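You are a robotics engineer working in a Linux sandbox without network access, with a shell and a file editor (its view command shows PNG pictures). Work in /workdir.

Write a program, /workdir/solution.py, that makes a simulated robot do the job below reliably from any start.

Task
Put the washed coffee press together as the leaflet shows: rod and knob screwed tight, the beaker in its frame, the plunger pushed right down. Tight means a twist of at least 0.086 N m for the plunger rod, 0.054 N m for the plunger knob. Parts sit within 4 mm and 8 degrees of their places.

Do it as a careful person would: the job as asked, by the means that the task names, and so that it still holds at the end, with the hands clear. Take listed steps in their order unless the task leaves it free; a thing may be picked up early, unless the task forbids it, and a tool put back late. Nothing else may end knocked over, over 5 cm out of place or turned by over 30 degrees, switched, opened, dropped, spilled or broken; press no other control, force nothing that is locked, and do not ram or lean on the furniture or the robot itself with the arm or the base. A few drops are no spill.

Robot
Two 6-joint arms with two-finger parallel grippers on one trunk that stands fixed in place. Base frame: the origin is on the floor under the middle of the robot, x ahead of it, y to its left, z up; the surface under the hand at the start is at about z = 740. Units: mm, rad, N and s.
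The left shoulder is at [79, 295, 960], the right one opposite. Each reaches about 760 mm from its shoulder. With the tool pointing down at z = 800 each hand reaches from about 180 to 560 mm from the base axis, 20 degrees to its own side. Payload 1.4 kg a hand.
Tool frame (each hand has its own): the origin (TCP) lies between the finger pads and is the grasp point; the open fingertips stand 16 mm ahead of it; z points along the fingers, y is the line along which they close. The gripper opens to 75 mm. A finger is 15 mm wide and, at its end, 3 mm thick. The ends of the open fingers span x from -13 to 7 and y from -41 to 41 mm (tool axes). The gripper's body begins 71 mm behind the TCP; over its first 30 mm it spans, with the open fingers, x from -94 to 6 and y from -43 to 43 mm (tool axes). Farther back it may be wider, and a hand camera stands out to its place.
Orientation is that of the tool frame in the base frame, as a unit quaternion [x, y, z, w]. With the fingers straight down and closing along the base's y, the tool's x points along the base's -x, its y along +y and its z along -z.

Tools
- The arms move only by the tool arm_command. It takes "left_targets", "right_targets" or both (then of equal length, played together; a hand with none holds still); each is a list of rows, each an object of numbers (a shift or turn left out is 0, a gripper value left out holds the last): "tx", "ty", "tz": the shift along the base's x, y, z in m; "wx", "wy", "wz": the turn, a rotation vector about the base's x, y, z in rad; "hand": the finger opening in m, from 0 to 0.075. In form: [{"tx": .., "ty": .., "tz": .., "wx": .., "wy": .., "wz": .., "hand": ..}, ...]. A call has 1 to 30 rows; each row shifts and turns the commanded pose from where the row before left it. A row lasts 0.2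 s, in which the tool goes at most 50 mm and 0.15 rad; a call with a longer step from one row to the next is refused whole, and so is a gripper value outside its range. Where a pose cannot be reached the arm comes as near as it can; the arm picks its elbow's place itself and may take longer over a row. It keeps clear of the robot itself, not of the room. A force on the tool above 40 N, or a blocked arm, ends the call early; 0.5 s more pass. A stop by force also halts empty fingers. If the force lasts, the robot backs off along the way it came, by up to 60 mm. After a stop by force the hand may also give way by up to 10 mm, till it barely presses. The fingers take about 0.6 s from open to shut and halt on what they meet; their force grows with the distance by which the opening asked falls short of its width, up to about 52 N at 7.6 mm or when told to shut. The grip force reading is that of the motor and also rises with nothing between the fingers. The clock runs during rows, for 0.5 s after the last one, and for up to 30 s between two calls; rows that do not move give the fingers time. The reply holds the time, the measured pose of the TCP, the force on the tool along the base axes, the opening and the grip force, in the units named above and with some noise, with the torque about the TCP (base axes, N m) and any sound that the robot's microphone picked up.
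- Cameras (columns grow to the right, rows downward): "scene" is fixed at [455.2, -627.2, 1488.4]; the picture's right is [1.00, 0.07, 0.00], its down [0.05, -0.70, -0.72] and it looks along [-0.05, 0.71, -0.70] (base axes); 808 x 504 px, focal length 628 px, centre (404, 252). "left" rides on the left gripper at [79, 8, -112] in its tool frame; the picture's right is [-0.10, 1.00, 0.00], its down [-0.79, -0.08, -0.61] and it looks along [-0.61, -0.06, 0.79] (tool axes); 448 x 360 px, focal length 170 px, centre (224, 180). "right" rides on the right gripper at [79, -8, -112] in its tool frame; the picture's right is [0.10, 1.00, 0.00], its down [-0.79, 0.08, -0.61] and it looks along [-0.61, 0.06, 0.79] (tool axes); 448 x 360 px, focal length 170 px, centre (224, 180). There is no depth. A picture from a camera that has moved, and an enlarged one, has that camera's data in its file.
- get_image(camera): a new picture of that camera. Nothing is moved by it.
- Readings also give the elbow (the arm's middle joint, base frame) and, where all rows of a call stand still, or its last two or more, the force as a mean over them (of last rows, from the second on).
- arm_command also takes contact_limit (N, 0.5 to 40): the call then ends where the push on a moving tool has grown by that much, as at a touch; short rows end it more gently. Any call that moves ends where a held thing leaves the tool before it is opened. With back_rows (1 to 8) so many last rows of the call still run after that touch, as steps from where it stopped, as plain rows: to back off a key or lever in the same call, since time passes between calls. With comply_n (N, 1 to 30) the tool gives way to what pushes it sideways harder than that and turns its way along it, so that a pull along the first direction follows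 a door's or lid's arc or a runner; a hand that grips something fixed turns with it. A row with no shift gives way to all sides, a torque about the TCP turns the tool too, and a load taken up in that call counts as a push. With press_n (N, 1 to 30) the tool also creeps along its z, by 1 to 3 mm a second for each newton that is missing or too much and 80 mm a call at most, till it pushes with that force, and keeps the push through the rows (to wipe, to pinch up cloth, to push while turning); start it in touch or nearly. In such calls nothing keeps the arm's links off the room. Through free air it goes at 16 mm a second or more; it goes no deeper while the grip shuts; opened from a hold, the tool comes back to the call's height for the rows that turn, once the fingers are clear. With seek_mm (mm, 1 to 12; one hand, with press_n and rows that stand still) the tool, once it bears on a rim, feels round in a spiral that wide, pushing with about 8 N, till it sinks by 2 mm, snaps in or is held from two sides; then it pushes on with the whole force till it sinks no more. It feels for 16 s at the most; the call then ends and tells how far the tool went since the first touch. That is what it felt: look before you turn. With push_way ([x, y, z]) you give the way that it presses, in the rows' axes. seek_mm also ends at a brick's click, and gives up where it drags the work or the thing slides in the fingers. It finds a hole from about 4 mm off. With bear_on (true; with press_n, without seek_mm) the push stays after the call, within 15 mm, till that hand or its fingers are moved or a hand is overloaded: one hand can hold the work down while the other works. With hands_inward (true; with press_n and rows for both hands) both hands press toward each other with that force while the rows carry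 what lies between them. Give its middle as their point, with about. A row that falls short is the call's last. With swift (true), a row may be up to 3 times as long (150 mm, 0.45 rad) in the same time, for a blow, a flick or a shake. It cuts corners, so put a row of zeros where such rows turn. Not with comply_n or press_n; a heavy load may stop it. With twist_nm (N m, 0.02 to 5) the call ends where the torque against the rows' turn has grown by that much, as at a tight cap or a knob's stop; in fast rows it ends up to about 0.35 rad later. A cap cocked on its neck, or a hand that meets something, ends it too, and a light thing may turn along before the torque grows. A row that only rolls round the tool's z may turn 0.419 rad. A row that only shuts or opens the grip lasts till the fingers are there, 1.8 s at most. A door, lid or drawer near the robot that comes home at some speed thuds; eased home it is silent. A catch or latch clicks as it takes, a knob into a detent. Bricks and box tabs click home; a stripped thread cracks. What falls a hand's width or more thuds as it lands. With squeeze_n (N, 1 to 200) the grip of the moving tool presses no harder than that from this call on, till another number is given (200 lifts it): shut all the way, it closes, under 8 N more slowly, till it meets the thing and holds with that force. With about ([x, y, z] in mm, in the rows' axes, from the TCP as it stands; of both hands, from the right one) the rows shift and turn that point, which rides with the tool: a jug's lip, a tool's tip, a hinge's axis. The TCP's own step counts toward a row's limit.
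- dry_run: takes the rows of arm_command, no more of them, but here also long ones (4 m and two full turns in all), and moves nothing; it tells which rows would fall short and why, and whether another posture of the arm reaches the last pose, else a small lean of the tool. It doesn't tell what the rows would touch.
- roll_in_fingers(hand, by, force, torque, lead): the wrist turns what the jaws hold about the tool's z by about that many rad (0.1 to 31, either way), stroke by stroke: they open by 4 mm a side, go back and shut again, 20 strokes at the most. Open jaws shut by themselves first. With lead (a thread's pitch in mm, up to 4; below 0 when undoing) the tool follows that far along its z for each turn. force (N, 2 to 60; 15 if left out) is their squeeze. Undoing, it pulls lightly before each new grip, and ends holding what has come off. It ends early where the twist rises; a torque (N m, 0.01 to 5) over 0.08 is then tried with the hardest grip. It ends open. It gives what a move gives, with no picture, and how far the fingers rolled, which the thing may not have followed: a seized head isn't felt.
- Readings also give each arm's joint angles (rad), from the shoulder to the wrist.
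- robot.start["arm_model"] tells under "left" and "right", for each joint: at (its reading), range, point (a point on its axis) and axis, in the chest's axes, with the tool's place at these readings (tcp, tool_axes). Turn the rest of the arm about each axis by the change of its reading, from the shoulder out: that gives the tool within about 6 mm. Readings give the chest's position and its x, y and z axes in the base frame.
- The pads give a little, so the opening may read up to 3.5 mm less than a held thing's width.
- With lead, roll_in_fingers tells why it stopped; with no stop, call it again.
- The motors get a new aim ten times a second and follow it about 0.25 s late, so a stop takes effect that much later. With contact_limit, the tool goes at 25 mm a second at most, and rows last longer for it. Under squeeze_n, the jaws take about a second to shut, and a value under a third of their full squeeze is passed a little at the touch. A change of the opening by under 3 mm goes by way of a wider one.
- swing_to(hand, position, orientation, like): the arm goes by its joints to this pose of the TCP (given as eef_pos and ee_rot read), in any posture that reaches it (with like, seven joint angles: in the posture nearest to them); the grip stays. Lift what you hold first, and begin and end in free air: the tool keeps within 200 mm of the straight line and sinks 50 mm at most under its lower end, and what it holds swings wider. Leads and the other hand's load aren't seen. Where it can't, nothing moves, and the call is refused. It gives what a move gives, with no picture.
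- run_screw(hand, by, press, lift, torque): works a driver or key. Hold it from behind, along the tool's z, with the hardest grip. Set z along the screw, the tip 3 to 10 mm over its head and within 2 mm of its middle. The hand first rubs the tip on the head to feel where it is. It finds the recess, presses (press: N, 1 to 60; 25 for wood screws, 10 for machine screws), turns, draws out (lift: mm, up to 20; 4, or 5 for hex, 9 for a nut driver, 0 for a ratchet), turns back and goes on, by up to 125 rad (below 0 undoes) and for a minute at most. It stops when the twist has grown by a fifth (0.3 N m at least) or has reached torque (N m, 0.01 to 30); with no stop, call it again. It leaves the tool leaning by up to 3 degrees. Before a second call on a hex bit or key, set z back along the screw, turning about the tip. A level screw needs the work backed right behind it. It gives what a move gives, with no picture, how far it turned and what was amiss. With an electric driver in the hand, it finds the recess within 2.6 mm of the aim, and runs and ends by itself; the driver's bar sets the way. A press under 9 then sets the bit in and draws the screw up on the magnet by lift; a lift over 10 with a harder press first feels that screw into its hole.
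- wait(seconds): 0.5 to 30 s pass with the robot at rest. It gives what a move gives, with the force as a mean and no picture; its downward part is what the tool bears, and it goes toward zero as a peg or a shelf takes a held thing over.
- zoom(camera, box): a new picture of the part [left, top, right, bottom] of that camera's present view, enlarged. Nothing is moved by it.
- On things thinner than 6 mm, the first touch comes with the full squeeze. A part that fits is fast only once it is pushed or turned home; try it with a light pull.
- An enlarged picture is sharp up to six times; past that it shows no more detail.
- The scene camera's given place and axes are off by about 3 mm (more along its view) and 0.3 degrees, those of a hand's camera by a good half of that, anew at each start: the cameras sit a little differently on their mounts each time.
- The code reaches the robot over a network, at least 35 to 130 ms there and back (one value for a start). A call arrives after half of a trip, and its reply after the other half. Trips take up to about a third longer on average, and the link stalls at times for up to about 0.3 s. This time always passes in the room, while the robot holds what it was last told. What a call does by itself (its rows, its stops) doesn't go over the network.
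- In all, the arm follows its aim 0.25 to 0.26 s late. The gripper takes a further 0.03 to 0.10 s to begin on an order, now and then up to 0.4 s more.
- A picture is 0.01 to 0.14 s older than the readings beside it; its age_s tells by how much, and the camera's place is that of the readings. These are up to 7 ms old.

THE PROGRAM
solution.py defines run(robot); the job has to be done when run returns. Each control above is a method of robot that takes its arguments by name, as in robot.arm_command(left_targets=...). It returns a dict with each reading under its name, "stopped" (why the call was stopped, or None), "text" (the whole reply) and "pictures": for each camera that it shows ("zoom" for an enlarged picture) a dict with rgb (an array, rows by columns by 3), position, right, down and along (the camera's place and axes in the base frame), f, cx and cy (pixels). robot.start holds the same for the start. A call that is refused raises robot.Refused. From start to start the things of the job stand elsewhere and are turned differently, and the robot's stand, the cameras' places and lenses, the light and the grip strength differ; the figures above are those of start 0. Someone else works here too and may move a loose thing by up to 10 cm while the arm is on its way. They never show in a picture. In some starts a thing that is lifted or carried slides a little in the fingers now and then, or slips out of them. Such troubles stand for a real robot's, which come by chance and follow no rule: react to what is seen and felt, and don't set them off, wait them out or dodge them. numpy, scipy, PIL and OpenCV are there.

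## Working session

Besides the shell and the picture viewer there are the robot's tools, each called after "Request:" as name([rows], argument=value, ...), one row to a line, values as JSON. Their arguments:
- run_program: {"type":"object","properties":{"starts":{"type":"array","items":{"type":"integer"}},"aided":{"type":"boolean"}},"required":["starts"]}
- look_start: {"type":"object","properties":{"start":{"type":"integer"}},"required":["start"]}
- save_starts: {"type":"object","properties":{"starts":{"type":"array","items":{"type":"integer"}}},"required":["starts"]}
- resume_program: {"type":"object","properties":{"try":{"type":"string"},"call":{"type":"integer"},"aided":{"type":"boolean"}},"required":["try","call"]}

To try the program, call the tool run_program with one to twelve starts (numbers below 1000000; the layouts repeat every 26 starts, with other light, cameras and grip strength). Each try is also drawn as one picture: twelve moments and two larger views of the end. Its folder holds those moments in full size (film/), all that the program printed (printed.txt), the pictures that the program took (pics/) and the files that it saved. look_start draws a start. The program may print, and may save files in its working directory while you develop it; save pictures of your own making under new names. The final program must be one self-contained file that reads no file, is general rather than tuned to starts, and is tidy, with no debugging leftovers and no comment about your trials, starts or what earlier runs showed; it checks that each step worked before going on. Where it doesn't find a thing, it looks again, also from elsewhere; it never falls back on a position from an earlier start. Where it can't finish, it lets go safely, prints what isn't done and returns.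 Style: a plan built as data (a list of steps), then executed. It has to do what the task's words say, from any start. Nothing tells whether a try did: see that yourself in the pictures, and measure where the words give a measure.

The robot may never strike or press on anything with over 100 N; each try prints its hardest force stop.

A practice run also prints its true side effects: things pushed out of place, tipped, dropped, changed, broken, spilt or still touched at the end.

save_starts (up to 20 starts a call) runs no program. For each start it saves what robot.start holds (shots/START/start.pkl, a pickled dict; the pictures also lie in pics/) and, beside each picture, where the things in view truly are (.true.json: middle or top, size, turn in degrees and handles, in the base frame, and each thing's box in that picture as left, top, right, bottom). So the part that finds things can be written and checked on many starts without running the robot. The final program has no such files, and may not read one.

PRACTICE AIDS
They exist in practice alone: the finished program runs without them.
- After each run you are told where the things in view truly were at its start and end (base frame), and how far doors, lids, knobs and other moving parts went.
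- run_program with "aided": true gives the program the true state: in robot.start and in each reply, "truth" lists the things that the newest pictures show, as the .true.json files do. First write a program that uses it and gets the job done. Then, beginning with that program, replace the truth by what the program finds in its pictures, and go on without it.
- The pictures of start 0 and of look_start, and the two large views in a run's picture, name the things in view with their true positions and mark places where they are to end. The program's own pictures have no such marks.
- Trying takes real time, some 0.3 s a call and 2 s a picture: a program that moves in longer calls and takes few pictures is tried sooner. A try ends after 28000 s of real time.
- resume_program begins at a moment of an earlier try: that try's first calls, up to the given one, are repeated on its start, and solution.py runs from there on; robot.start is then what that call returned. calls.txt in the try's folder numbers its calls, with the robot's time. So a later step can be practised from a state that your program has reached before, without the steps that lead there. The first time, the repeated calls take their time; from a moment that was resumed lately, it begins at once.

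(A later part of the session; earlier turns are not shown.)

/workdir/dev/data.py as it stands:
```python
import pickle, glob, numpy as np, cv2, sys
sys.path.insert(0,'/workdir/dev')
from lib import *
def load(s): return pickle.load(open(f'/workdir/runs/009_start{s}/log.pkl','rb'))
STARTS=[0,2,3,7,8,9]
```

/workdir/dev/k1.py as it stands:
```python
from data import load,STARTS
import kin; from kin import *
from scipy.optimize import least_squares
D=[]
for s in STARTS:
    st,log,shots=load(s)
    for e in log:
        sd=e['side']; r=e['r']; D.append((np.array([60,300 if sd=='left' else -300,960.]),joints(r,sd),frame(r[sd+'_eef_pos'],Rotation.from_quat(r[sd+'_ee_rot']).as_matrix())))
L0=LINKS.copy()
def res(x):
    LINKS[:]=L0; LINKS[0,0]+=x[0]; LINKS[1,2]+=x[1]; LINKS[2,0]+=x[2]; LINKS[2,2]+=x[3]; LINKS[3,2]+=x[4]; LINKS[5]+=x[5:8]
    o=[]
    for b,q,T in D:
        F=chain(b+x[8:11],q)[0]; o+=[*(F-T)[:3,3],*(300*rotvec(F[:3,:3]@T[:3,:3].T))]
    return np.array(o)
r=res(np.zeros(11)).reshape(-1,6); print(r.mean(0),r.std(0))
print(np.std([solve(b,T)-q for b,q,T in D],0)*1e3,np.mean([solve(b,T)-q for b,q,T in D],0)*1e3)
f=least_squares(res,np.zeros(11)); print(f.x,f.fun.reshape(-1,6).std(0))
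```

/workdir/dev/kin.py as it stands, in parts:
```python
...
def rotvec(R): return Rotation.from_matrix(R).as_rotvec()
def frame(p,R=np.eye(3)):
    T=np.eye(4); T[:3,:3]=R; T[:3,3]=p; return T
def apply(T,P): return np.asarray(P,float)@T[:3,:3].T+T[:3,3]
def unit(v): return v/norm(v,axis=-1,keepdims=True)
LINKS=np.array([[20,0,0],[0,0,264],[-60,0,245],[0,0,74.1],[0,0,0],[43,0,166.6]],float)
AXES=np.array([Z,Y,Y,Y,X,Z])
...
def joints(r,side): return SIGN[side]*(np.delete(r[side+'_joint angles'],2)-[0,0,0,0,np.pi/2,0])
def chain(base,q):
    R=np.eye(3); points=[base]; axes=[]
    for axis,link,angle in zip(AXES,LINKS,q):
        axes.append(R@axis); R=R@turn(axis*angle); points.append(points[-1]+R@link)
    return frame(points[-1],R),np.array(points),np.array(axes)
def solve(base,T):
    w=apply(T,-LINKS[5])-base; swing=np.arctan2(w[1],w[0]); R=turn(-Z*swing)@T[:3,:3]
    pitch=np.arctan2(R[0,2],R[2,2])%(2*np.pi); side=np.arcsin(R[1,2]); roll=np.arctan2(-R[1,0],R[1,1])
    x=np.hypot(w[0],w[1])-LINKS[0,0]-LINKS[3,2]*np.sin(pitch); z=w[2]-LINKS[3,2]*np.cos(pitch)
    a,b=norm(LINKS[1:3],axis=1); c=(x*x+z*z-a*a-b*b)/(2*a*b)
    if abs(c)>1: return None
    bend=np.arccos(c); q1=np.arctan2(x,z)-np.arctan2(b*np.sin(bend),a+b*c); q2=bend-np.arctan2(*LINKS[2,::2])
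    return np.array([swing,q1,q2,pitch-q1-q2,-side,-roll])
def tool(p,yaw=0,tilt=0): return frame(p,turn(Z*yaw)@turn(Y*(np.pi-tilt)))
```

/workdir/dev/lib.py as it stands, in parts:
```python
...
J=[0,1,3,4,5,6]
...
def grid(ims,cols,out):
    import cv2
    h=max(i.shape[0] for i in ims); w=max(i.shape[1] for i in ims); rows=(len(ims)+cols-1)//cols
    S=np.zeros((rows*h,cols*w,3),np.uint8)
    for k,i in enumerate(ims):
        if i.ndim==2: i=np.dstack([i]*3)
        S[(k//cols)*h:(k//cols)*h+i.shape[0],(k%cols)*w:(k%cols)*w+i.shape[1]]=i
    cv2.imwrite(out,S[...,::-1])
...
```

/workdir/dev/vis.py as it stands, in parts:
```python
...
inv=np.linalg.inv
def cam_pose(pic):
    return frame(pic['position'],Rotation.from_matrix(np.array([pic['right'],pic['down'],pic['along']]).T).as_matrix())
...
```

```bash
cd /workdir/dev; sed -i 's/\[0,0,74.1\],\[0,0,0\],\[43,0,166.6\]/[0,0,73.5],[0,0,0],[44,0,166.6]/' kin.py; python3 k1.py
cat > /workdir/solution.py <<'E'
import sys,pickle; sys.path.insert(0,'/workdir/dev')
from kin import *
BASE={'left':np.array([60,300,960.]),'right':np.array([60,-300,960.])}
def pose(r,s): return frame(r[s+'_eef_pos'],Rotation.from_quat(r[s+'_ee_rot']).as_matrix())
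def run(robot):
    log=[]; rng=np.random.default_rng(int(abs(robot.start['left_eef_pos'][0])*10))
    aim={}
    def swing(s,T,tag):
        q=solve(BASE[s],T); T=chain(BASE[s],q)[0]
        r=robot.swing_to(hand=s,position=T[:3,3].tolist(),orientation=Rotation.from_matrix(T[:3,:3]).as_quat().tolist())
        aim[s]=q; log.append((tag,s,q,r)); return r
    def play(s,qs,tag,**k):
        rows=[]
        for q in qs:
            A=chain(BASE[s],aim[s])[0]; B=chain(BASE[s],q)[0]; aim[s]=q
            rows.append(dict(zip(['tx','ty','tz','wx','wy','wz'],map(float,[*(B-A)[:3,3]/1000,*rotvec(B[:3,:3]@A[:3,:3].T)]))))
        r=robot.arm_command(**{s+'_targets':rows},**k); log.append((tag,s,aim[s],r)); return r
    def dither(s,tag):
        q=aim[s]; amp=np.array([.6,1,1,1,1,1])*0.04
        play(s,[q+amp*(1-k/14)*(-1)**k for k in range(15) for _ in(0,1)],tag)
    def line(s,q,tag,**k):
        a=aim[s]; n=int(max(abs(q-a))/0.04)+2; n=min(n,30)
        return play(s,[a+(q-a)*(i+1)/n for i in range(n)],tag,**k)
    for s,sg in (('left',1),('right',-1)):
        for i in range(3):
            swing(s,tool([rng.uniform(330,420),sg*rng.uniform(150,300),rng.uniform(960,1020)],rng.uniform(-.5,.5),rng.uniform(.1,.5)),'swing'); dither(s,'dither')
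        n=0
        while n<22:
            q=aim[s]+rng.choice([-1,1],6)*rng.uniform(.06,.25,6); T=chain(BASE[s],q)[0]; p=T[:3,3]
            if 950<p[2]<1100 and 250<p[0]<520 and 100<sg*p[1]<400 and T[2,2]<-.3 and .7<q[2]<2.3 and abs(q[3])<1.4 and abs(q[4])<.6 and abs(q[5])<1.5:
                line(s,q,'line'); n+=1
        dither(s,'dither')
    pickle.dump(log,open('log.pkl','wb'))
E
```

```text
[-0.04   0.007  0.18  -0.015  0.031  0.01 ] [0.24  0.251 0.301 0.325 0.389 0.353]
[0.783 1.104 1.547 1.431 1.136 1.03 ] [ 0.049  0.083  0.639 -0.856 -0.005  0.123]
[ 0.042 -0.053  0.178  0.075  0.167  0.037  0.083  0.095 -0.028 -0.072  0.314] [0.232 0.241 0.301 0.325 0.389 0.353]
```

Request:
run_program(starts=[3,7,8])

```text
start 3: the program crashed; ended at 1 s after 2 calls; force stops 0; side effects: none; picture: runs/011_start3/film.png
truly, at the start (base frame, mm): cross plate middle [355.0, 7.0, 749.0], turned 165.0 degrees; mesh disc middle [407.0, 212.0, 759.0], turned -90.0 degrees; spring plate middle [502.0, 212.0, 760.0], turned -90.0 degrees; press lid middle [285.0, -102.0, 759.0], turned 25.0 degrees; glass beaker middle [564.0, -132.0, 799.0], turned -16.0 degrees; press frame middle [478.0, 22.0, 793.0], turned -114.0 degrees; plunger rod middle [582.0, 213.0, 822.0], turned -180.0 degrees; plunger knob middle [435.0, -187.0, 752.0], turned -163.0 degrees; tea towel middle [386.0, -407.0, 757.0]; drying board middle [487.0, 212.0, 749.0], turned -90.0 degrees; pizza box lid flap middle [435.0, 377.0, 741.0], turned to 0.0 degrees (shut 90.0, open 0.0); pizza box right lid wing middle [326.0, 487.0, 741.0], turned to 0.0 degrees (shut 90.0, open 0.0); yellow napkin middle [627.0, -411.0, 755.0]; pizza box lid middle [435.0, 491.0, 741.0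], turned to 0.0 degrees (shut 90.0, open 0.0)
truly, at the end (base frame, mm): cross plate middle [355.0, 7.0, 749.0], turned 165.0 degrees; mesh disc middle [407.0, 212.0, 759.0], turned -90.0 degrees; spring plate middle [502.0, 212.0, 760.0], turned -90.0 degrees; press lid middle [285.0, -102.0, 759.0], turned 25.0 degrees; glass beaker middle [564.0, -132.0, 799.0], turned -16.0 degrees; press frame middle [478.0, 22.0, 793.0], turned -114.0 degrees; plunger rod middle [582.0, 213.0, 822.0], turned -180.0 degrees; plunger knob middle [435.0, -187.0, 752.0], turned -163.0 degrees; drying board middle [487.0, 212.0, 749.0], turned -90.0 degrees; tea towel middle [386.0, -407.0, 757.0]; pizza box lid flap middle [435.0, 377.0, 741.0], turned to 0.0 degrees (shut 90.0, open 0.0); pizza box right lid wing middle [326.0, 487.0, 741.0], turned to 0.0 degrees (shut 90.0, open 0.0); pizza box lid middle [435.0, 491.0, 741.0], turned to 0.0 degrees (shut 90.0, open 0.0); pizza box left lid wing middle [544.0, 487.0, 741.0], turned to 0.0 degrees (shut 90.0, open 0.0); yellow napkin middle [627.0, -411.0, 755.0]; leaflet middle [775.0, 10.0, 873.0], turned -89.0 degrees
truly, parts that move: pizza box lid flap turns from 90 (shut) to 0 (open) degrees: 0 at the start, 0 to 0 on the way, 0 at the end; pizza box right lid wing turns from 90 (shut) to 0 (open) degrees: 0 at the start, 0 to 0 on the way, 0 at the end; pizza box lid turns from 90 (shut) to 0 (open) degrees: 0 at the start, 0 to 0 on the way, 0 at the end; pizza box left lid wing turns from 90 (shut) to 0 (open) degrees: 0 at the start, 0 to 0 on the way, 0 at the end
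Traceback (most recent call last):
  File "solution.py", line 26, in run
    swing(s,tool([rng.uniform(330,420),sg*rng.uniform(150,300),rng.uniform(960,1020)],rng.uniform(-.5,.5),rng.uniform(.1,.5)),'swing'); dither(s,'dither')
                                                                                                                                        ~~~~~~^^^^^^^^^^^^
  File "solution.py", line 20, in dither
    play(s,[q+amp*(1-k/14)*(-1)**k for k in range(15) for _ in(0,1)],tag)
    ~~~~^^^^^^^^^^^^^^^^^^^^^^^^^^^^^^^^^^^^^^^^^^^^^^^^^^^^^^^^^^^^^^^^^
  File "solution.py", line 17, in play
    r=robot.arm_command(**{s+'_targets':rows},**k); log.append((tag,s,aim[s],r)); return r
Refused: row 3 steps farther than a row can; nothing moved

start 7: the program crashed; ended at 1 s after 2 calls; force stops 0; side effects: none; picture: runs/011_start7/film.png
truly, at the start (base frame, mm): cross plate middle [533.0, 59.0, 749.0], turned 79.0 degrees; mesh disc middle [411.0, 187.0, 759.0], turned -72.0 degrees; spring plate middle [501.0, 217.0, 760.0], turned -72.0 degrees; press lid middle [339.0, -18.0, 759.0], turned -12.0 degrees; glass beaker middle [486.0, -180.0, 799.0], turned -85.0 degrees; press frame middle [526.0, -37.0, 793.0], turned -173.0 degrees; plunger rod middle [576.0, 242.0, 822.0], turned -162.0 degrees; plunger knob middle [328.0, -106.0, 752.0], turned 116.0 degrees; tea towel middle [436.0, -407.0, 757.0]; drying board middle [486.0, 212.0, 749.0], turned -72.0 degrees; pizza box lid flap middle [485.0, 377.0, 741.0], turned to 0.0 degrees (shut 90.0, open 0.0); pizza box right lid wing middle [376.0, 487.0, 741.0], turned to 0.0 degrees (shut 90.0, open 0.0)
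truly, at the end (base frame, mm): cross plate middle [533.0, 59.0, 749.0], turned 79.0 degrees; mesh disc middle [411.0, 187.0, 759.0], turned -72.0 degrees; spring plate middle [501.0, 217.0, 760.0], turned -72.0 degrees; press lid middle [339.0, -18.0, 759.0], turned -12.0 degrees; glass beaker middle [486.0, -180.0, 799.0], turned -85.0 degrees; press frame middle [526.0, -37.0, 793.0], turned -173.0 degrees; plunger rod middle [576.0, 242.0, 822.0], turned -162.0 degrees; plunger knob middle [328.0, -106.0, 752.0], turned 116.0 degrees; drying board middle [486.0, 212.0, 749.0], turned -72.0 degrees; pizza box lid flap middle [485.0, 377.0, 741.0], turned to 0.0 degrees (shut 90.0, open 0.0); tea towel middle [436.0, -407.0, 757.0]; pizza box right lid wing middle [376.0, 487.0, 741.0], turned to 0.0 degrees (shut 90.0, open 0.0); pizza box lid middle [485.0, 491.0, 741.0], turned to 0.0 degrees (shut 90.0, open 0.0); pizza box left lid wing middle [594.0, 487.0, 741.0], turned to 0.0 degrees (shut 90.0, open 0.0); pizza box right back ear middle [368.0, 610.0, 741.0], turned to 0.0 degrees (shut 90.0, open 0.0); pizza box back wall middle [485.0, 609.0, 741.0], turned to -0.0 degrees (shut 90.0, open 0.0)
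truly, parts that move: pizza box lid flap turns from 90 (shut) to 0 (open) degrees: 0 at the start, 0 to 0 on the way, 0 at the end; pizza box right lid wing turns from 90 (shut) to 0 (open) degrees: 0 at the start, 0 to 0 on the way, 0 at the end; pizza box lid turns from 90 (shut) to 0 (open) degrees: 0 at the start, 0 to 0 on the way, 0 at the end; pizza box left lid wing turns from 90 (shut) to 0 (open) degrees: 0 at the start, 0 to 0 on the way, 0 at the end; pizza box right back ear turns from 90 (shut) to 0 (open) degrees: 0 at the start, 0 to 0 on the way, 0 at the end; pizza box back wall turns from 90 (shut) to 0 (open) degrees: -0 at the start, -0 to -0 on the way, -0 at the end
Traceback (most recent call last):
  File "solution.py", line 26, in run
    swing(s,tool([rng.uniform(330,420),sg*rng.uniform(150,300),rng.uniform(960,1020)],rng.uniform(-.5,.5),rng.uniform(.1,.5)),'swing'); dither(s,'dither')
                                                                                                                                        ~~~~~~^^^^^^^^^^^^
  File "solution.py", line 20, in dither
    play(s,[q+amp*(1-k/14)*(-1)**k for k in range(15) for _ in(0,1)],tag)
    ~~~~^^^^^^^^^^^^^^^^^^^^^^^^^^^^^^^^^^^^^^^^^^^^^^^^^^^^^^^^^^^^^^^^^
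  File "solution.py", line 17, in play
    r=robot.arm_command(**{s+'_targets':rows},**k); log.append((tag,s,aim[s],r)); return r
Refused: row 3 steps farther than a row can; nothing moved

start 8: the program crashed; ended at 1 s after 2 calls; force stops 0; side effects: none; picture: runs/011_start8/film.png
truly, at the start (base frame, mm): cross plate middle [437.0, 20.0, 749.0], turned -20.0 degrees; mesh disc middle [445.0, 174.0, 759.0], turned -72.0 degrees; spring plate middle [536.0, 202.0, 760.0], turned -72.0 degrees; press lid middle [593.0, 29.0, 759.0], turned 166.0 degrees; glass beaker middle [479.0, -200.0, 799.0], turned -26.0 degrees; press frame middle [600.0, -95.0, 793.0], turned 172.0 degrees; plunger rod middle [612.0, 227.0, 822.0], turned -162.0 degrees; plunger knob middle [494.0, -57.0, 752.0], turned 128.0 degrees; pizza box right lid wing middle [426.0, 487.0, 741.0], turned to 0.0 degrees (shut 90.0, open 0.0); pizza box right back ear middle [418.0, 610.0, 741.0], turned to 0.0 degrees (shut 90.0, open 0.0); pizza box lid middle [535.0, 491.0, 741.0], turned to 0.0 degrees (shut 90.0, open 0.0); pizza box lid flap middle [535.0, 377.0, 741.0], turned to 0.0 degrees (shut 90.0, open 0.0); tea towel middle [486.0, -407.0, 757.0]; pizza box right side middle [417.0, 731.0, 741.0], turned to 0.0 degrees (shut 90.0, open 0.0); pizza box back wall middle [535.0, 609.0, 741.0], turned to -0.0 degrees (shut 90.0, open 0.0)
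truly, at the end (base frame, mm): cross plate middle [437.0, 20.0, 749.0], turned -20.0 degrees; mesh disc middle [445.0, 174.0, 759.0], turned -72.0 degrees; spring plate middle [536.0, 202.0, 760.0], turned -72.0 degrees; press lid middle [593.0, 29.0, 759.0], turned 166.0 degrees; glass beaker middle [479.0, -200.0, 799.0], turned -26.0 degrees; press frame middle [600.0, -95.0, 793.0], turned 172.0 degrees; plunger rod middle [612.0, 227.0, 822.0], turned -162.0 degrees; plunger knob middle [494.0, -57.0, 752.0], turned 128.0 degrees; drying board middle [521.0, 198.0, 749.0], turned -72.0 degrees; pizza box lid flap middle [535.0, 377.0, 741.0], turned to 0.0 degrees (shut 90.0, open 0.0); pizza box right lid wing middle [426.0, 487.0, 741.0], turned to 0.0 degrees (shut 90.0, open 0.0); pizza box lid middle [535.0, 491.0, 741.0], turned to 0.0 degrees (shut 90.0, open 0.0); tea towel middle [486.0, -407.0, 757.0]; pizza box left lid wing middle [644.0, 487.0, 741.0], turned to 0.0 degrees (shut 90.0, open 0.0); pizza box right back ear middle [418.0, 610.0, 741.0], turned to 0.0 degrees (shut 90.0, open 0.0)
truly, parts that move: pizza box right lid wing turns from 90 (shut) to 0 (open) degrees: 0 at the start, 0 to 0 on the way, 0 at the end; pizza box right back ear turns from 90 (shut) to 0 (open) degrees: 0 at the start, 0 to 0 on the way, 0 at the end; pizza box lid turns from 90 (shut) to 0 (open) degrees: 0 at the start, 0 to 0 on the way, 0 at the end; pizza box lid flap turns from 90 (shut) to 0 (open) degrees: 0 at the start, 0 to 0 on the way, 0 at the end; pizza box right side turns from 90 (shut) to 0 (open) degrees: 0 at the start, 0 to 0 on the way, 0 at the end; pizza box back wall turns from 90 (shut) to 0 (open) degrees: -0 at the start, -0 to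 -0 on the way, -0 at the end; pizza box left lid wing turns from 90 (shut) to 0 (open) degrees: 0 at the start, 0 to 0 on the way, 0 at the end
Traceback (most recent call last):
  File "solution.py", line 26, in run
    swing(s,tool([rng.uniform(330,420),sg*rng.uniform(150,300),rng.uniform(960,1020)],rng.uniform(-.5,.5),rng.uniform(.1,.5)),'swing'); dither(s,'dither')
                                                                                                                                        ~~~~~~^^^^^^^^^^^^
  File "solution.py", line 20, in dither
    play(s,[q+amp*(1-k/14)*(-1)**k for k in range(15) for _ in(0,1)],tag)
    ~~~~^^^^^^^^^^^^^^^^^^^^^^^^^^^^^^^^^^^^^^^^^^^^^^^^^^^^^^^^^^^^^^^^^
  File "solution.py", line 17, in play
    r=robot.arm_command(**{s+'_targets':rows},**k); log.append((tag,s,aim[s],r)); return r
Refused: row 3 steps farther than a row can; nothing moved
```

```bash
cd /workdir; sed -i 's/amp=np.array(\[.6,1,1,1,1,1\])\*0.04/amp=np.array([.5,1,-1,.8,.7,.8])*0.04/; s/range(15) for _ in(0,1)\],tag)/range(15) for _ in(0,1)],tag,swift=True)/; s/int(max(abs(q-a))\/0.04)+2/int(max(abs(q-a))\/0.03)+2/' solution.py
```

```text
(no output)
```

Request:
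run_program(starts=[3,8])

```text
start 3: the program ran to its end; ended at 162 s after 58 calls; force stops 0; side effects: none; picture: runs/012_start3/film.png
truly, at the start (base frame, mm): cross plate middle [355.0, 7.0, 749.0], turned 165.0 degrees; mesh disc middle [407.0, 212.0, 759.0], turned -90.0 degrees; spring plate middle [502.0, 212.0, 760.0], turned -90.0 degrees; press lid middle [285.0, -102.0, 759.0], turned 25.0 degrees; glass beaker middle [564.0, -132.0, 799.0], turned -16.0 degrees; press frame middle [478.0, 22.0, 793.0], turned -114.0 degrees; plunger rod middle [582.0, 213.0, 822.0], turned -180.0 degrees; plunger knob middle [435.0, -187.0, 752.0], turned -163.0 degrees; tea towel middle [386.0, -407.0, 757.0]; drying board middle [487.0, 212.0, 749.0], turned -90.0 degrees; pizza box lid flap middle [435.0, 377.0, 741.0], turned to 0.0 degrees (shut 90.0, open 0.0); pizza box right lid wing middle [326.0, 487.0, 741.0], turned to 0.0 degrees (shut 90.0, open 0.0); yellow napkin middle [627.0, -411.0, 755.0]; pizza box lid middle [435.0, 491.0, 741.0], turned to 0.0 degrees (shut 90.0, open 0.0)
truly, at the end (base frame, mm): cross plate middle [355.0, 7.0, 749.0], turned 165.0 degrees; mesh disc middle [407.0, 212.0, 759.0], turned -90.0 degrees; spring plate middle [502.0, 212.0, 760.0], turned -90.0 degrees; press lid middle [285.0, -102.0, 759.0], turned 25.0 degrees; glass beaker middle [564.0, -132.0, 799.0], turned -16.0 degrees; press frame middle [478.0, 22.0, 793.0], turned -114.0 degrees; plunger rod middle [582.0, 213.0, 822.0], turned -180.0 degrees; plunger knob middle [435.0, -187.0, 752.0], turned -163.0 degrees; drying board middle [487.0, 212.0, 749.0], turned -90.0 degrees; pizza box lid flap middle [435.0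, 377.0, 741.0], turned to 0.0 degrees (shut 90.0, open 0.0); tea towel middle [386.0, -407.0, 757.0]; pizza box lid middle [435.0, 491.0, 741.0], turned to 0.0 degrees (shut 90.0, open 0.0); pizza box left lid wing middle [544.0, 487.0, 741.0], turned to 0.0 degrees (shut 90.0, open 0.0); pizza box right lid wing middle [326.0, 487.0, 741.0], turned to 0.0 degrees (shut 90.0, open 0.0); leaflet middle [775.0, 10.0, 873.0], turned -89.0 degrees
truly, parts that move: pizza box lid flap turns from 90 (shut) to 0 (open) degrees: 0 at the start, 0 to 0 on the way, 0 at the end; pizza box right lid wing turns from 90 (shut) to 0 (open) degrees: 0 at the start, 0 to 0 on the way, 0 at the end; pizza box lid turns from 90 (shut) to 0 (open) degrees: 0 at the start, 0 to 0 on the way, 0 at the end; pizza box left lid wing turns from 90 (shut) to 0 (open) degrees: 0 at the start, 0 to 0 on the way, 0 at the end; pizza box right back ear turns from 90 (shut) to 0 (open) degrees: 0 at the start, 0 to 0 on the way, 0 at the end; pizza box back wall turns from 90 (shut) to 0 (open) degrees: -0 at the start, -0 to -0 on the way, -0 at the end; pizza box left back ear turns from 90 (shut) to 0 (open) degrees: 0 at the start, 0 to 0 on the way, 0 at the end

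start 8: the program ran to its end; ended at 163 s after 58 calls; force stops 0; side effects: none; picture: runs/012_start8/film.png
truly, at the start (base frame, mm): cross plate middle [437.0, 20.0, 749.0], turned -20.0 degrees; mesh disc middle [445.0, 174.0, 759.0], turned -72.0 degrees; spring plate middle [536.0, 202.0, 760.0], turned -72.0 degrees; press lid middle [593.0, 29.0, 759.0], turned 166.0 degrees; glass beaker middle [479.0, -200.0, 799.0], turned -26.0 degrees; press frame middle [600.0, -95.0, 793.0], turned 172.0 degrees; plunger rod middle [612.0, 227.0, 822.0], turned -162.0 degrees; plunger knob middle [494.0, -57.0, 752.0], turned 128.0 degrees; pizza box right lid wing middle [426.0, 487.0, 741.0], turned to 0.0 degrees (shut 90.0, open 0.0); pizza box right back ear middle [418.0, 610.0, 741.0], turned to 0.0 degrees (shut 90.0, open 0.0); pizza box lid middle [535.0, 491.0, 741.0], turned to 0.0 degrees (shut 90.0, open 0.0); pizza box lid flap middle [535.0, 377.0, 741.0], turned to 0.0 degrees (shut 90.0, open 0.0); tea towel middle [486.0, -407.0, 757.0]; pizza box right side middle [417.0, 731.0, 741.0], turned to 0.0 degrees (shut 90.0, open 0.0); pizza box back wall middle [535.0, 609.0, 741.0], turned to -0.0 degrees (shut 90.0, open 0.0)
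truly, at the end (base frame, mm): cross plate middle [437.0, 20.0, 749.0], turned -20.0 degrees; mesh disc middle [445.0, 174.0, 759.0], turned -72.0 degrees; spring plate middle [536.0, 202.0, 760.0], turned -72.0 degrees; press lid middle [593.0, 29.0, 759.0], turned 166.0 degrees; glass beaker middle [479.0, -200.0, 799.0], turned -26.0 degrees; press frame middle [600.0, -95.0, 793.0], turned 172.0 degrees; plunger rod middle [612.0, 227.0, 822.0], turned -162.0 degrees; plunger knob middle [494.0, -57.0, 752.0], turned 128.0 degrees; drying board middle [521.0, 198.0, 749.0], turned -72.0 degrees; pizza box lid flap middle [535.0, 377.0, 741.0], turned to 0.0 degrees (shut 90.0, open 0.0); tea towel middle [486.0, -407.0, 757.0]; pizza box right lid wing middle [426.0, 487.0, 741.0], turned to 0.0 degrees (shut 90.0, open 0.0); pizza box lid middle [535.0, 491.0, 741.0], turned to 0.0 degrees (shut 90.0, open 0.0); pizza box left lid wing middle [644.0, 487.0, 741.0], turned to 0.0 degrees (shut 90.0, open 0.0)
truly, parts that move: pizza box right lid wing turns from 90 (shut) to 0 (open) degrees: 0 at the start, 0 to 0 on the way, 0 at the end; pizza box right back ear turns from 90 (shut) to 0 (open) degrees: 0 at the start, 0 to 0 on the way, 0 at the end; pizza box lid turns from 90 (shut) to 0 (open) degrees: 0 at the start, 0 to 0 on the way, 0 at the end; pizza box lid flap turns from 90 (shut) to 0 (open) degrees: 0 at the start, 0 to 0 on the way, 0 at the end; pizza box right side turns from 90 (shut) to 0 (open) degrees: 0 at the start, 0 to 0 on the way, 0 at the end; pizza box back wall turns from 90 (shut) to 0 (open) degrees: -0 at the start, -0 to -0 on the way, -0 at the end; pizza box left lid wing turns from 90 (shut) to 0 (open) degrees: 0 at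 the start, 0 to 0 on the way, 0 at the end; pizza box left back ear turns from 90 (shut) to 0 (open) degrees: 0 at the start, 0 to 0 on the way, 0 at the end
```

```bash
cd /workdir/dev; cat > fr3.py <<'E'
from kin import *
import pickle
BASE={'left':np.array([60,300,960.]),'right':np.array([60,-300,960.])}
def pose(r,s): return frame(r[s+'_eef_pos'],Rotation.from_quat(r[s+'_ee_rot']).as_matrix())
def grav(base,q):
    T,P,A=chain(base,q); C=[(P[1]+P[2])/2,(P[2]+P[3])/2,(P[3]+P[4])/2,P[5],apply(T,[-38,0,-100])]; M=[1.4,1,.45,.4,.7]
    return np.array([sum(m*9.81*np.cross(c-P[j],-Z)@A[j]/1000 for l,(c,m) in enumerate(zip(C,M)) if l+1>=j) for j in range(6)])
for st in (3,8):
    log=pickle.load(open(f'../runs/012_start{st}/log.pkl','rb'))
    for side in BASE:
        L=[e for e in log if e[1]==side]; prev=None; rows=[]
        for tag,s,aim,r in L:
            q=joints(r,s)
            if tag!='line' and st==3: print(tag,((aim-q)*1e3).round(),r['text'].split('\n')[0],(chain(BASE[s],aim)[0]-pose(r,s))[:3,3].round(1))
            if tag=='line': rows.append((np.sign(q-prev),(aim-q)*1e3,grav(BASE[s],q),q-prev))
            prev=q
        S,E,G,D=map(np.array,zip(*rows))
        for j in range(6):
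            A=np.c_[np.ones(len(S)),S[:,j]]; x=np.linalg.lstsq(A,E[:,j],rcond=None)[0]
            B=np.c_[A,G[:,j]-G[:,j].mean(),S[:,j]*(abs(G[:,j])-abs(G[:,j]).mean())]; y=np.linalg.lstsq(B,E[:,j],rcond=None)[0]
            print(st,side[0],j,x.round(1),'sd %.1f'%np.std(E[:,j]-A@x),y[2:].round(1),'sd %.1f'%np.std(E[:,j]-B@y),'G %.1f~%.1f'%(G[:,j].mean(),G[:,j].std()))
E
python3 fr3.py
```

```text
swing [  4.   7. -27. -40.   1.  61.] clock: 0.9 [16.7 -1.7  4.2]
dither [-0. -1. -5.  0. -1.  2.] clock: 7.5 [ 1.5 -0.4  2.3]
swing [  3.   4.  26. -25. -18. -27.] clock: 8.5 [ 1.6  1.9 -8.2]
dither [ 1. -3. -4.  1. -2. -1.] clock: 15.1 [0.2 0.3 1.8]
swing [ -4.  11. -32.  33.  15.  14.] clock: 15.9 [-1.5 -2.3  4.8]
dither [-0. -3. -4. -1. -1. -1.] clock: 22.5 [ 1.  -0.5  2.1]
dither [  0.   6. -13.   3.   2.   0.] clock: 81.4 [ 1.7 -0.7  0.8]
3 l 0 [0.6 6.7] sd 1.3 [0. 0.] sd 1.3 G 0.0~0.0
3 l 1 [ 1.4 20.9] sd 3.4 [-0.1  2. ] sd 2.7 G 6.8~1.1
3 l 2 [-7.  20.3] sd 4.4 [ 7.9 -1.4] sd 4.2 G 5.5~0.2
3 l 3 [ 0.6 17. ] sd 3.7 [-0.7 10.1] sd 3.1 G 0.5~0.2
3 l 4 [ 1.4 16.6] sd 2.7 [ 2.7 12.5] sd 2.6 G -0.1~0.1
3 l 5 [ 0.  16.1] sd 3.3 [ -15.3 -324.9] sd 2.6 G 0.0~0.0
swing [  4. -17.  20. -28.  31.  75.] clock: 82.6 [ 2.7 -0.6 -0.4]
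dither [-1. -1. -3.  0. -2. -0.] clock: 89.1 [ 0.2 -0.   1.2]
swing [  7. -20.  -2. -24. -22. -54.] clock: 90.0 [4.7 4.2 6.6]
dither [-1. -0. -5.  2. -1.  0.] clock: 96.6 [0.6 0.1 2.1]
swing [  6.  10.  15. -32.  -7. -24.] clock: 97.5 [ 3.   3.2 -6. ]
dither [-1. -2. -6.  1. -2.  1.] clock: 104.0 [1.  0.  2.1]
dither [-3.  4. -6.  2. -1.  2.] clock: 162.4 [0.7 0.2 1.7]
3 r 0 [ 1.6 10. ] sd 2.4 [0. 0.] sd 2.4 G 0.0~0.0
3 r 1 [ 1.7 12.2] sd 2.5 [-0.3  2. ] sd 2.0 G 2.9~0.9
3 r 2 [-4.4 21.8] sd 3.0 [-1.8  6.3] sd 2.4 G 5.8~0.3
3 r 3 [-0.6 21.2] sd 3.5 [5.2 1.1] sd 3.3 G 0.8~0.2
3 r 4 [ 0.8 21.1] sd 3.8 [-48.6 -17.2] sd 2.7 G 0.0~0.1
3 r 5 [ 1.2 17.2] sd 2.2 [63.3 14. ] sd 2.2 G -0.0~0.0
8 l 0 [0.9 7.5] sd 2.4 [0. 0.] sd 2.4 G 0.0~0.0
8 l 1 [-3.2 18.8] sd 4.0 [-0.3  1.4] sd 3.7 G 6.2~1.2
8 l 2 [ 0.8 18.3] sd 4.9 [ 0.1 -0.8] sd 4.9 G 5.3~0.3
8 l 3 [-3.7 19.4] sd 4.1 [1.2 5.1] sd 3.9 G 0.3~0.3
8 l 4 [ 2.9 20.5] sd 4.0 [-22.9  16.7] sd 2.6 G -0.1~0.1
8 l 5 [ 0.2 15.6] sd 3.8 [-49.4  83.7] sd 3.7 G 0.0~0.0
8 r 0 [-0.2  7.7] sd 3.2 [0. 0.] sd 3.2 G 0.0~0.0
8 r 1 [ 1.6 16.7] sd 6.6 [-0.4  2. ] sd 3.2 G 5.5~2.9
8 r 2 [-5.  18.2] sd 5.4 [ 3. 13.] sd 4.7 G 5.4~0.2
8 r 3 [-2.1 21.3] sd 4.2 [-2.5 -2.3] sd 4.1 G 0.5~0.2
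8 r 4 [ 1.8 18.4] sd 2.7 [-19.    9.6] sd 1.9 G -0.1~0.1
8 r 5 [-0.3 17.5] sd 3.1 [-44.2 -85.3] sd 3.1 G 0.0~0.0
```

```bash
cd /workdir/dev; cat > fr4.py <<'E'
exec(open('fr3.py').read().split('for st in')[0])
for st in (3,8):
    log=pickle.load(open(f'../runs/012_start{st}/log.pkl','rb'))
    for side in BASE:
        E=[];TT=[]
        for tag,s,aim,r in log:
            if s!=side or tag=='swing': continue
            q=joints(r,s); T,P,A=chain(BASE[s],q); J=np.vstack([np.cross(A,T[:3,3]-P[:6]).T/1000,A.T])
            TT.append(-J.T@np.r_[r[s+'_wrist_force'],r[s+'_moment']]); E.append(aim-q)
        E=np.array(E);TT=np.array(TT); o=[]
        for j in range(6):
            A=np.c_[E[:,j],np.ones(len(E))]; x=np.linalg.lstsq(A,TT[:,j],rcond=None)[0]; o.append('%5.1f %5.2f sd%.2f'%(*x,np.std(TT[:,j]-A@x)))
        print(st,side[0],' | '.join(o))
print(log[10][3]['text'])
E
python3 fr4.py
```

```text
3 l  24.6 -0.01 sd0.41 | -23.0 -0.28 sd0.77 | 106.2  0.39 sd0.50 |  25.4 -0.35 sd1.46 |   1.9  0.01 sd0.17 |   6.2  0.03 sd0.08
3 r  41.6 -0.01 sd0.27 | -29.0 -0.07 sd0.66 |  83.9  0.15 sd0.44 | -22.6  0.02 sd0.86 |  -1.1 -0.04 sd0.26 |   4.2  0.01 sd0.11
8 l  43.5 -0.07 sd0.55 | -12.8 -0.18 sd0.65 | 100.0 -0.04 sd0.66 | -30.5 -0.13 sd1.05 |   4.6  0.02 sd0.23 |   4.6  0.01 sd0.14
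8 r  30.8  0.03 sd0.42 |  -8.7 -0.09 sd0.78 |  84.2  0.34 sd0.82 |  11.2  0.07 sd1.12 |   4.1  0.02 sd0.22 |   2.9 -0.00 sd0.09
clock: 35.1
left_eef_pos: [271.4, 106.0, 1077.1]
left_ee_rot: [0.168, 0.967, -0.091, 0.17]
left_wrist_force: [-0.8, -2.2, -2.0]
left_moment: [0.01, -0.06, 0.14]
left_opening: 75.1
left_grasp_force: 0.1
left_joint angles: [0.698, -0.079, 0.0, 1.515, 1.318, 1.583, 0.351]
left_elbow: [62.0, 300.1, 1222.9]
right_eef_pos: [312.4, -120.2, 998.4]
right_ee_rot: [-0.008, 1.0, -0.002, 0.005]
right_wrist_force: [-0.2, -0.5, -0.4]
right_moment: [0.0, -0.01, 0.02]
right_opening: 75.2
right_grasp_force: 0.2
right_joint angles: [0.552, 0.284, 0.0, 1.424, 1.426, 1.578, 0.536]
right_elbow: [142.3, -249.9, 1216.3]
left joints allow a turn about the tool's z of: [2.618, -1.745]
chest position: [-0.2, 0.0, 960.3]
chest axes: [[1.0, 0.0, 0.0], [0.0, 1.0, 0.0], [0.0, 0.0, 1.0]]
```

```bash
cd /workdir/dev; cat > fr4.py <<'E'
exec(open('fr3.py').read().split('for st in')[0])
for st in (3,8):
    log=pickle.load(open(f'../runs/012_start{st}/log.pkl','rb'))
    for side in BASE:
        M=[];W=[];M3=[]
        for tag,s,aim,r in log:
            if s!=side or tag=='swing': continue
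            q=joints(r,s); T,P,A=chain(BASE[s],q); J=np.vstack([np.cross(A,T[:3,3]-P[:6]).T/1000,A.T])
            M.append(-inv(J.T)*(aim-q)); W.append(np.r_[r[s+'_wrist_force'],r[s+'_moment']]); M3.append(-np.linalg.pinv(J[:3].T)*(aim-q))
        M=np.array(M);W=np.array(W);M3=np.array(M3)
        for nm,A,b in (('F',M[:,:3],W[:,:3]),('F3',M3,W[:,:3]),('M',M[:,3:],W[:,3:])):
            A=np.c_[A.reshape(-1,6),np.tile(np.eye(3),(len(A),1))]; b=b.ravel(); x=np.linalg.lstsq(A,b,rcond=None)[0]
            print(st,side[0],nm,x.round(1),'sd %.2f of %.2f'%(np.std(b-A@x),b.std()))
E
python3 fr4.py
```

```text
3 l F [38.  33.7 33.3 -4.9  4.1  3.6  0.9  0.   0.6] sd 0.93 of 3.97
3 l F3 [ 24.6  21.9 172.1   3.3  -5.   75.8   1.2  -0.4   0.3] sd 1.29 of 3.97
3 l M [-2.4 -1.2  0.2  3.1  4.   4.1 -0.   0.   0. ] sd 0.04 of 0.08
3 r F [32.8 34.8 38.   3.9  2.4  5.6  0.5  0.2  0.2] sd 0.69 of 2.93
3 r F3 [ 56.7   8.  125.9   0.6  -5.2  78.4   0.7   0.3   0.1] sd 1.03 of 2.93
3 r M [ 0.5  0.2 -0.4  4.1  2.7  4.  -0.  -0.  -0. ] sd 0.03 of 0.09
8 l F [38.7 38.2 40.7  0.5 -2.2  3.6 -0.4 -0.2 -0.3] sd 1.07 of 3.61
8 l F3 [ 47.   25.3 161.3   9.   -7.1  22.4  -0.    0.    0. ] sd 1.52 of 3.61
8 l M [-4.1  0.1 -0.5  3.4  4.   3.2 -0.  -0.   0. ] sd 0.03 of 0.08
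8 r F [25.2 39.3 33.3  3.2  0.2  2.7  0.7 -0.1  0.4] sd 1.06 of 3.16
8 r F3 [ 40.3  28.  126.7  14.7  -9.7   8.1   0.8  -0.1   0.6] sd 1.74 of 3.16
8 r M [-3.4  0.7 -0.8  3.2  3.5  3.2  0.  -0.  -0. ] sd 0.04 of 0.09
```

```bash
cd /workdir; python3 - <<'E'
s=open('solution.py').read()
s=s[:s.index("    for s,sg in (('left'")]+'''
    shots=[]
    def hand(s,mm):
        r=robot.arm_command(**{s+'_targets':[dict(hand=mm/1000)]}); log.append(('hand',s,aim[s],r)); return r
    swing('left',tool([400,150,1000],0,0.),'swing')
    swing('right',tool([380,-60,1120],0.8,1.35),'swing')
    for yaw,op in((-0.9,75),(0.7,75),(0.7,10)):
        swing('left',tool([480,80,960],yaw,0),'swing'); hand('left',op); r=robot.wait(seconds=.5)
        shots.append((r,robot.zoom(camera='right',box=[74,0,374,241])['pictures']['zoom'],robot.get_image(camera='left')['pictures']['left']))
    swing('right',tool([300,-300,1020],0,0.3),'swing')
    swing('left',tool([380,300,980],0,0.26),'swing'); hand('left',0)
    swing('left',tool([400,300,830],0,0.26),'swing')
    line('left',solve(BASE['left'],tool([400,300,775],0,.26)),'down')
    for z in range(765,690,-10):
        line('left',solve(BASE['left'],tool([400,300,z],0,.26)),'press'); r=robot.wait(seconds=.6); log.append(('wait','left',aim['left'],r))
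        if r['stopped']: break
    q=aim['left']
    for d in (.03,.06,.09,.12):
        play('left',[q+[0,0,0,0,0,d]]*3,'twist')
    line('left',solve(BASE['left'],tool([400,300,830],0,.26)),'up'); dither('left','dither')
    pickle.dump((log,shots),open('log.pkl','wb'))
'''
open('solution.py','w').write(s)
import sys; sys.path.insert(0,'dev')
from kin import *
print(solve(np.array([60,-300,960.]),tool([380,-60,1120],0.8,1.35)))
for y in(-.9,.7): print(solve(np.array([60,300,960.]),tool([480,80,960],y,0)))
E
```

```text
[ 0.548 -0.362  2.137  0.024 -0.246 -0.056]
None
None
```

```bash
cd /workdir; sed -i 's/tool(\[480,80,960\],yaw,0)/tool([420,110,930],yaw,0)/; s/tool(\[380,-60,1120\],0.8,1.35)/tool([330,-50,1100],0.95,1.45)/; s/tool(\[400,150,1000\],0,0.)/tool([380,200,960],0,0.)/' solution.py; python3 - <<'E'
import sys; sys.path.insert(0,'dev')
from kin import *
print(solve(np.array([60,-300,960.]),tool([330,-50,1100],0.95,1.45)))
for y in(-.9,.7): print(solve(np.array([60,300,960.]),tool([420,110,930],y,0)))
print(solve(np.array([60,300,960.]),tool([380,200,960],0,0)))
for z in (980,830,700): print(solve(np.array([60,300,960.]),tool([400,300,z],0,.26)))
E
```

```text
[ 0.595 -0.519  2.394 -0.175 -0.352 -0.045]
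[-0.525  0.729  1.03   1.383  0.     0.375]
[-0.39   0.62   1.21   1.312 -0.    -1.09 ]
[-0.268  0.41   1.409  1.323 -0.    -0.268]
[ 0.     0.185  1.611  1.086 -0.     0.   ]
[ 0.     0.34   2.038  0.503 -0.     0.   ]
[ 0.     0.71   2.136  0.036 -0.     0.   ]
```

Request:
run_program(starts=[4])

```text
start 4: the program ran to its end; ended at 52 s after 44 calls; force stops 1, the hardest at 41 N; side effects: none; picture: runs/013_start4/film.png
truly, at the start (base frame, mm): cross plate middle [367.0, -20.0, 749.0], turned -124.0 degrees; mesh disc middle [320.0, 136.0, 759.0], turned -90.0 degrees; spring plate middle [415.0, 135.0, 760.0], turned -90.0 degrees; press lid middle [350.0, -143.0, 759.0], turned -54.0 degrees; glass beaker middle [491.0, -142.0, 799.0], turned 106.0 degrees; press frame middle [513.0, 12.0, 793.0], turned 31.0 degrees; plunger rod middle [495.0, 135.0, 822.0], turned 180.0 degrees; plunger knob middle [397.0, -231.0, 752.0], turned -162.0 degrees; drying board middle [400.0, 135.0, 749.0], turned -90.0 degrees; pizza box lid flap middle [435.0, 378.0, 741.0], turned to 0.0 degrees (shut 90.0, open 0.0); tea towel middle [387.0, -407.0, 757.0]
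truly, at the end (base frame, mm): cross plate middle [367.0, -20.0, 749.0], turned -124.0 degrees; mesh disc middle [320.0, 136.0, 759.0], turned -90.0 degrees; spring plate middle [415.0, 135.0, 760.0], turned -90.0 degrees; press lid middle [350.0, -143.0, 759.0], turned -54.0 degrees; glass beaker middle [491.0, -142.0, 799.0], turned 106.0 degrees; press frame middle [513.0, 12.0, 793.0], turned 31.0 degrees; plunger rod middle [495.0, 135.0, 822.0], turned 180.0 degrees; plunger knob middle [397.0, -231.0, 752.0], turned -162.0 degrees; pizza box lid flap middle [435.0, 378.0, 741.0], turned to 0.0 degrees (shut 90.0, open 0.0); drying board middle [400.0, 135.0, 749.0], turned -90.0 degrees; pizza box lid middle [435.0, 491.0, 741.0], turned to 0.0 degrees (shut 90.0, open 0.0); pizza box right lid wing middle [326.0, 488.0, 741.0], turned to 0.0 degrees (shut 90.0, open 0.0); pizza box left lid wing middle [544.0, 488.0, 741.0], turned to 0.0 degrees (shut 90.0, open 0.0); tea towel middle [387.0, -407.0, 757.0]; pizza box back wall middle [435.0, 609.0, 741.0], turned to -0.0 degrees (shut 90.0, open 0.0); pizza box right back ear middle [317.0, 610.0, 741.0], turned to 0.0 degrees (shut 90.0, open 0.0)
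truly, parts that move: pizza box lid flap turns from 90 (shut) to 0 (open) degrees: 0 at the start, 0 to 0 on the way, 0 at the end; pizza box right lid wing turns from 90 (shut) to 0 (open) degrees: 0 at the start, 0 to 0 on the way, 0 at the end; pizza box lid turns from 90 (shut) to 0 (open) degrees: 0 at the start, 0 to 0 on the way, 0 at the end; pizza box left lid wing turns from 90 (shut) to 0 (open) degrees: 0 at the start, 0 to 0 on the way, 0 at the end; pizza box right back ear turns from 90 (shut) to 0 (open) degrees: 0 at the start, 0 to 0 on the way, 0 at the end; pizza box back wall turns from 90 (shut) to 0 (open) degrees: -0 at the start, -0 to -0 on the way, -0 at the end
```

```bash
cd /workdir/dev; cat > g1.py <<'E'
exec(open('fr3.py').read().split('for st in')[0])
from lib import grid
log,shots=pickle.load(open('../runs/013_start4/log.pkl','rb'))
for tag,s,aim,r in log[13:]:
    if tag=='press' and not r['stopped']: continue
    q=joints(r,s); T,P,A=chain(BASE[s],q); J=np.vstack([np.cross(A,T[:3,3]-P[:6]).T/1000,A.T])
    print(tag,((aim-q)*1e3).round(),r[s+'_eef_pos'],r.get(s+'_mean force',r[s+'_wrist_force']),r[s+'_moment'],(-J[:3].T@r[s+'_wrist_force']).round(2),r['stopped'])
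grid([s[1]['rgb'] for s in shots]+[s[2]['rgb'] for s in shots],3,'../tmp/a.png')
E
python3 g1.py
```

```text
wait [ -3.  23.  15. -15.   5.   9.] [407.0, 301.6, 774.5] [0.32, -0.23, 3.3] [-0.01, 0.08, 0.1] [ 0.17  1.09  0.59  0.01 -0.08  0.02] None
wait [ -2.  19.  15. -14.   5.  10.] [407.5, 301.1, 763.9] [0.65, 0.18, 3.05] [-0.02, 0.07, 0.08] [-0.24  1.14  1.    0.31  0.12 -0.03] None
wait [ -2.  37.  15. -31.   5.  10.] [406.5, 300.8, 758.7] [0.09, 0.4, 8.77] [-0.04, 0.18, 0.05] [-0.03  3.22  2.04  0.33  0.02 -0.01] None
wait [ -2.  65.  17. -63.   5.  10.] [406.5, 300.9, 757.9] [-2.51, 0.36, 15.56] [-0.06, 0.29, 0.05] [-0.11  4.47  1.65 -0.4   0.06 -0.02] None
wait [  0.  94.  19. -93.   5.  10.] [406.3, 300.6, 756.8] [-4.91, 0.59, 24.04] [-0.08, 0.33, 0.04] [-0.21  6.94  2.79 -0.45  0.11 -0.03] None
wait [   0.  118.   21. -125.    5.    9.] [405.3, 300.8, 753.8] [-9.61, 0.25, 31.86] [-0.03, 0.33, 0.1] [-0.14  8.24  1.84 -1.6   0.08 -0.03] None
wait [  -2.  141.   23. -161.    5.    9.] [404.6, 301.1, 751.4] [-10.89, 0.03, 37.37] [-0.03, 0.35, 0.08] [ 0.09 10.02  2.34 -1.88 -0.03  0.  ] None
press [   0.  196.   28. -210.    5.   10.] [407.1, 300.5, 758.9] [-1.6, -0.8, 5.3] [0.02, 0.1, -0.03] [ 0.28  1.41  0.34 -0.27 -0.13  0.03] stopped in row 3 (left hand): the force on the tool passed its limit at 41 N (the readings are from after the stop); the commanded pose is now the measured one
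wait [   0.  196.   28. -212.    5.   10.] [407.1, 300.5, 759.1] [-1.77, 0.15, 5.77] [0.01, 0.1, 0.02] [-0.07  1.47  0.37 -0.27  0.04 -0.01] None
twist [   0.  196.   28. -212.    3.   33.] [407.1, 300.4, 759.1] [-0.78, -0.49, 5.36] [0.05, 0.09, 0.13] [ 0.76  1.29  0.48 -0.12 -0.36  0.1 ] None
twist [   2.  196.   28. -212.   -2.   36.] [407.0, 300.3, 759.1] [-2.06, -0.84, 5.99] [0.07, 0.01, 0.12] [ 0.17  1.57  0.12 -0.49 -0.08  0.02] None
twist [   0.  196.   28. -212.   -9.   38.] [406.9, 300.7, 759.1] [-2.09, -0.91, 6.42] [0.03, 0.03, 0.14] [ 0.24  1.65  0.29 -0.39 -0.11  0.03] None
twist [   0.  196.   28. -214.  -14.   41.] [406.6, 300.9, 759.0] [-2.09, -1.54, 6.41] [0.01, 0.03, 0.11] [ 0.14  1.28  0.01 -0.47 -0.06  0.02] None
up [   0.   64.  111. -193.   -5.   -5.] [400.0, 299.3, 873.7] [0.2, 0.6, -3.1] [0.0, -0.07, -0.11] [-0.2  -0.97 -0.7   0.    0.1  -0.03] None
dither [   2.   80.  129. -211.    3.    9.] [403.1, 299.7, 883.4] [0.0, 0.5, -0.7] [0.01, 0.03, -0.01] [-0.17 -0.23 -0.18 -0.01  0.08 -0.02] None
```

View /workdir/tmp/a.png

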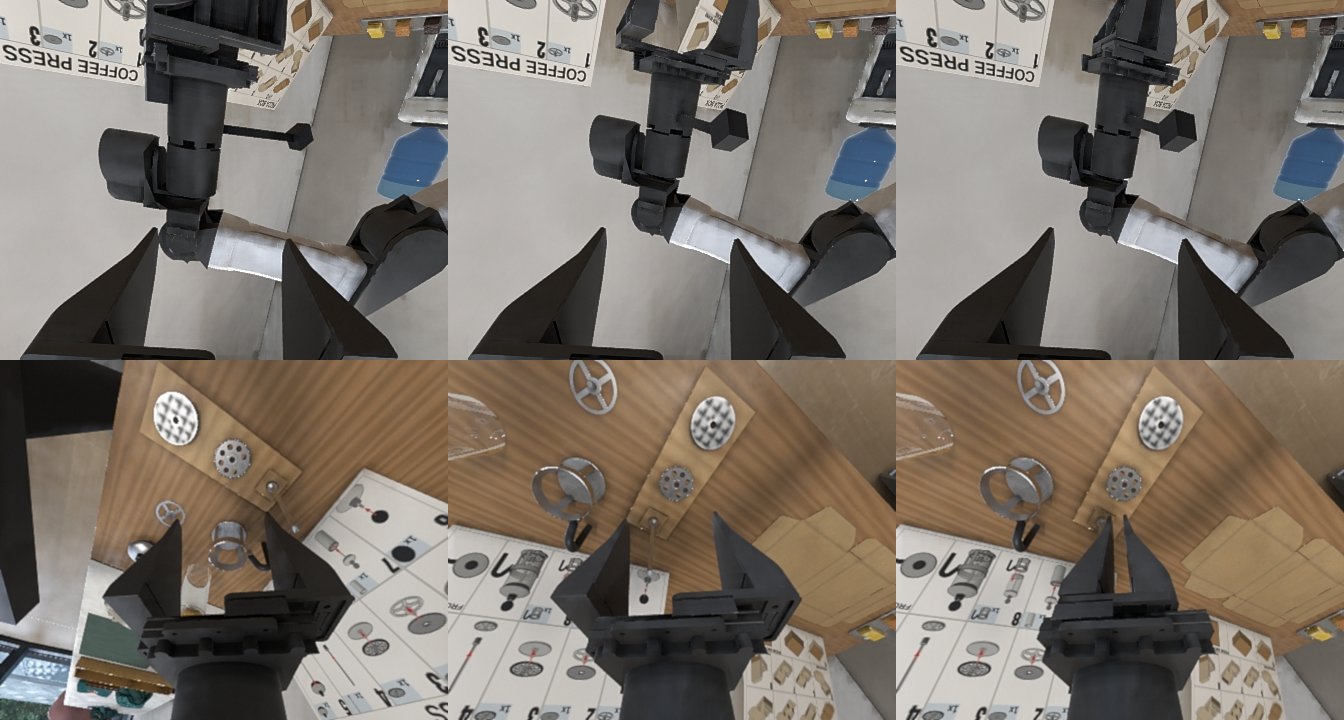

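```bash
cd /workdir/dev; cat > g2.py <<'E'
exec(open('fr3.py').read().split('for st in')[0])
from lib import grid
from vis import cam_pose
log,shots=pickle.load(open('../runs/013_start4/log.pkl','rb'))
def wire(im,pic,T,h,S):
    C=cam_pose(pic)
    def pr(P):
        d=apply(inv(C)@T,P); return ((d[:,:2]/d[:,2:]*pic['f']+[pic['cx'],pic['cy']])*S).astype(np.int32)
    for s in(1,-1):
        L=[]
        for z,x0,x1,w in((16,-8,3,3),(0,-13,6,8),(-25,-30,6,18),(-60,-85,6,34)):
            L.append(pr(np.array([[x0,s*h,z],[x1,s*h,z],[x1,s*(h+w),z],[x0,s*(h+w),z]]))); cv2.polylines(im,[L[-1]],True,(0,255,0))
        for k in range(4): cv2.polylines(im,[np.array([l[k] for l in L])],False,(255,0,0))
ims=[]
for i in (1,2):
    r,a,b=shots[i]; im=cv2.resize((255*(b['rgb']/255.)**.6).astype(np.uint8),None,fx=3,fy=3,interpolation=cv2.INTER_CUBIC); wire(im,b,pose(r,'left'),r['left_opening']/2,3); ims.append(im[400:850,280:1080])
for i in (0,1):
    r,a,b=shots[i]; im=cv2.resize((255*(a['rgb']/255.)**.6).astype(np.uint8),None,fx=3,fy=3,interpolation=cv2.INTER_CUBIC); wire(im,a,pose(r,'left'),r['left_opening']/2,3); ims.append(im[0:300,280:1080])
cv2.imwrite('../tmp/a.png',np.vstack([np.hstack(ims[:2]),np.hstack(ims[2:])])[...,::-1])
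E
python3 g2.py
```

```text
(no output)
```

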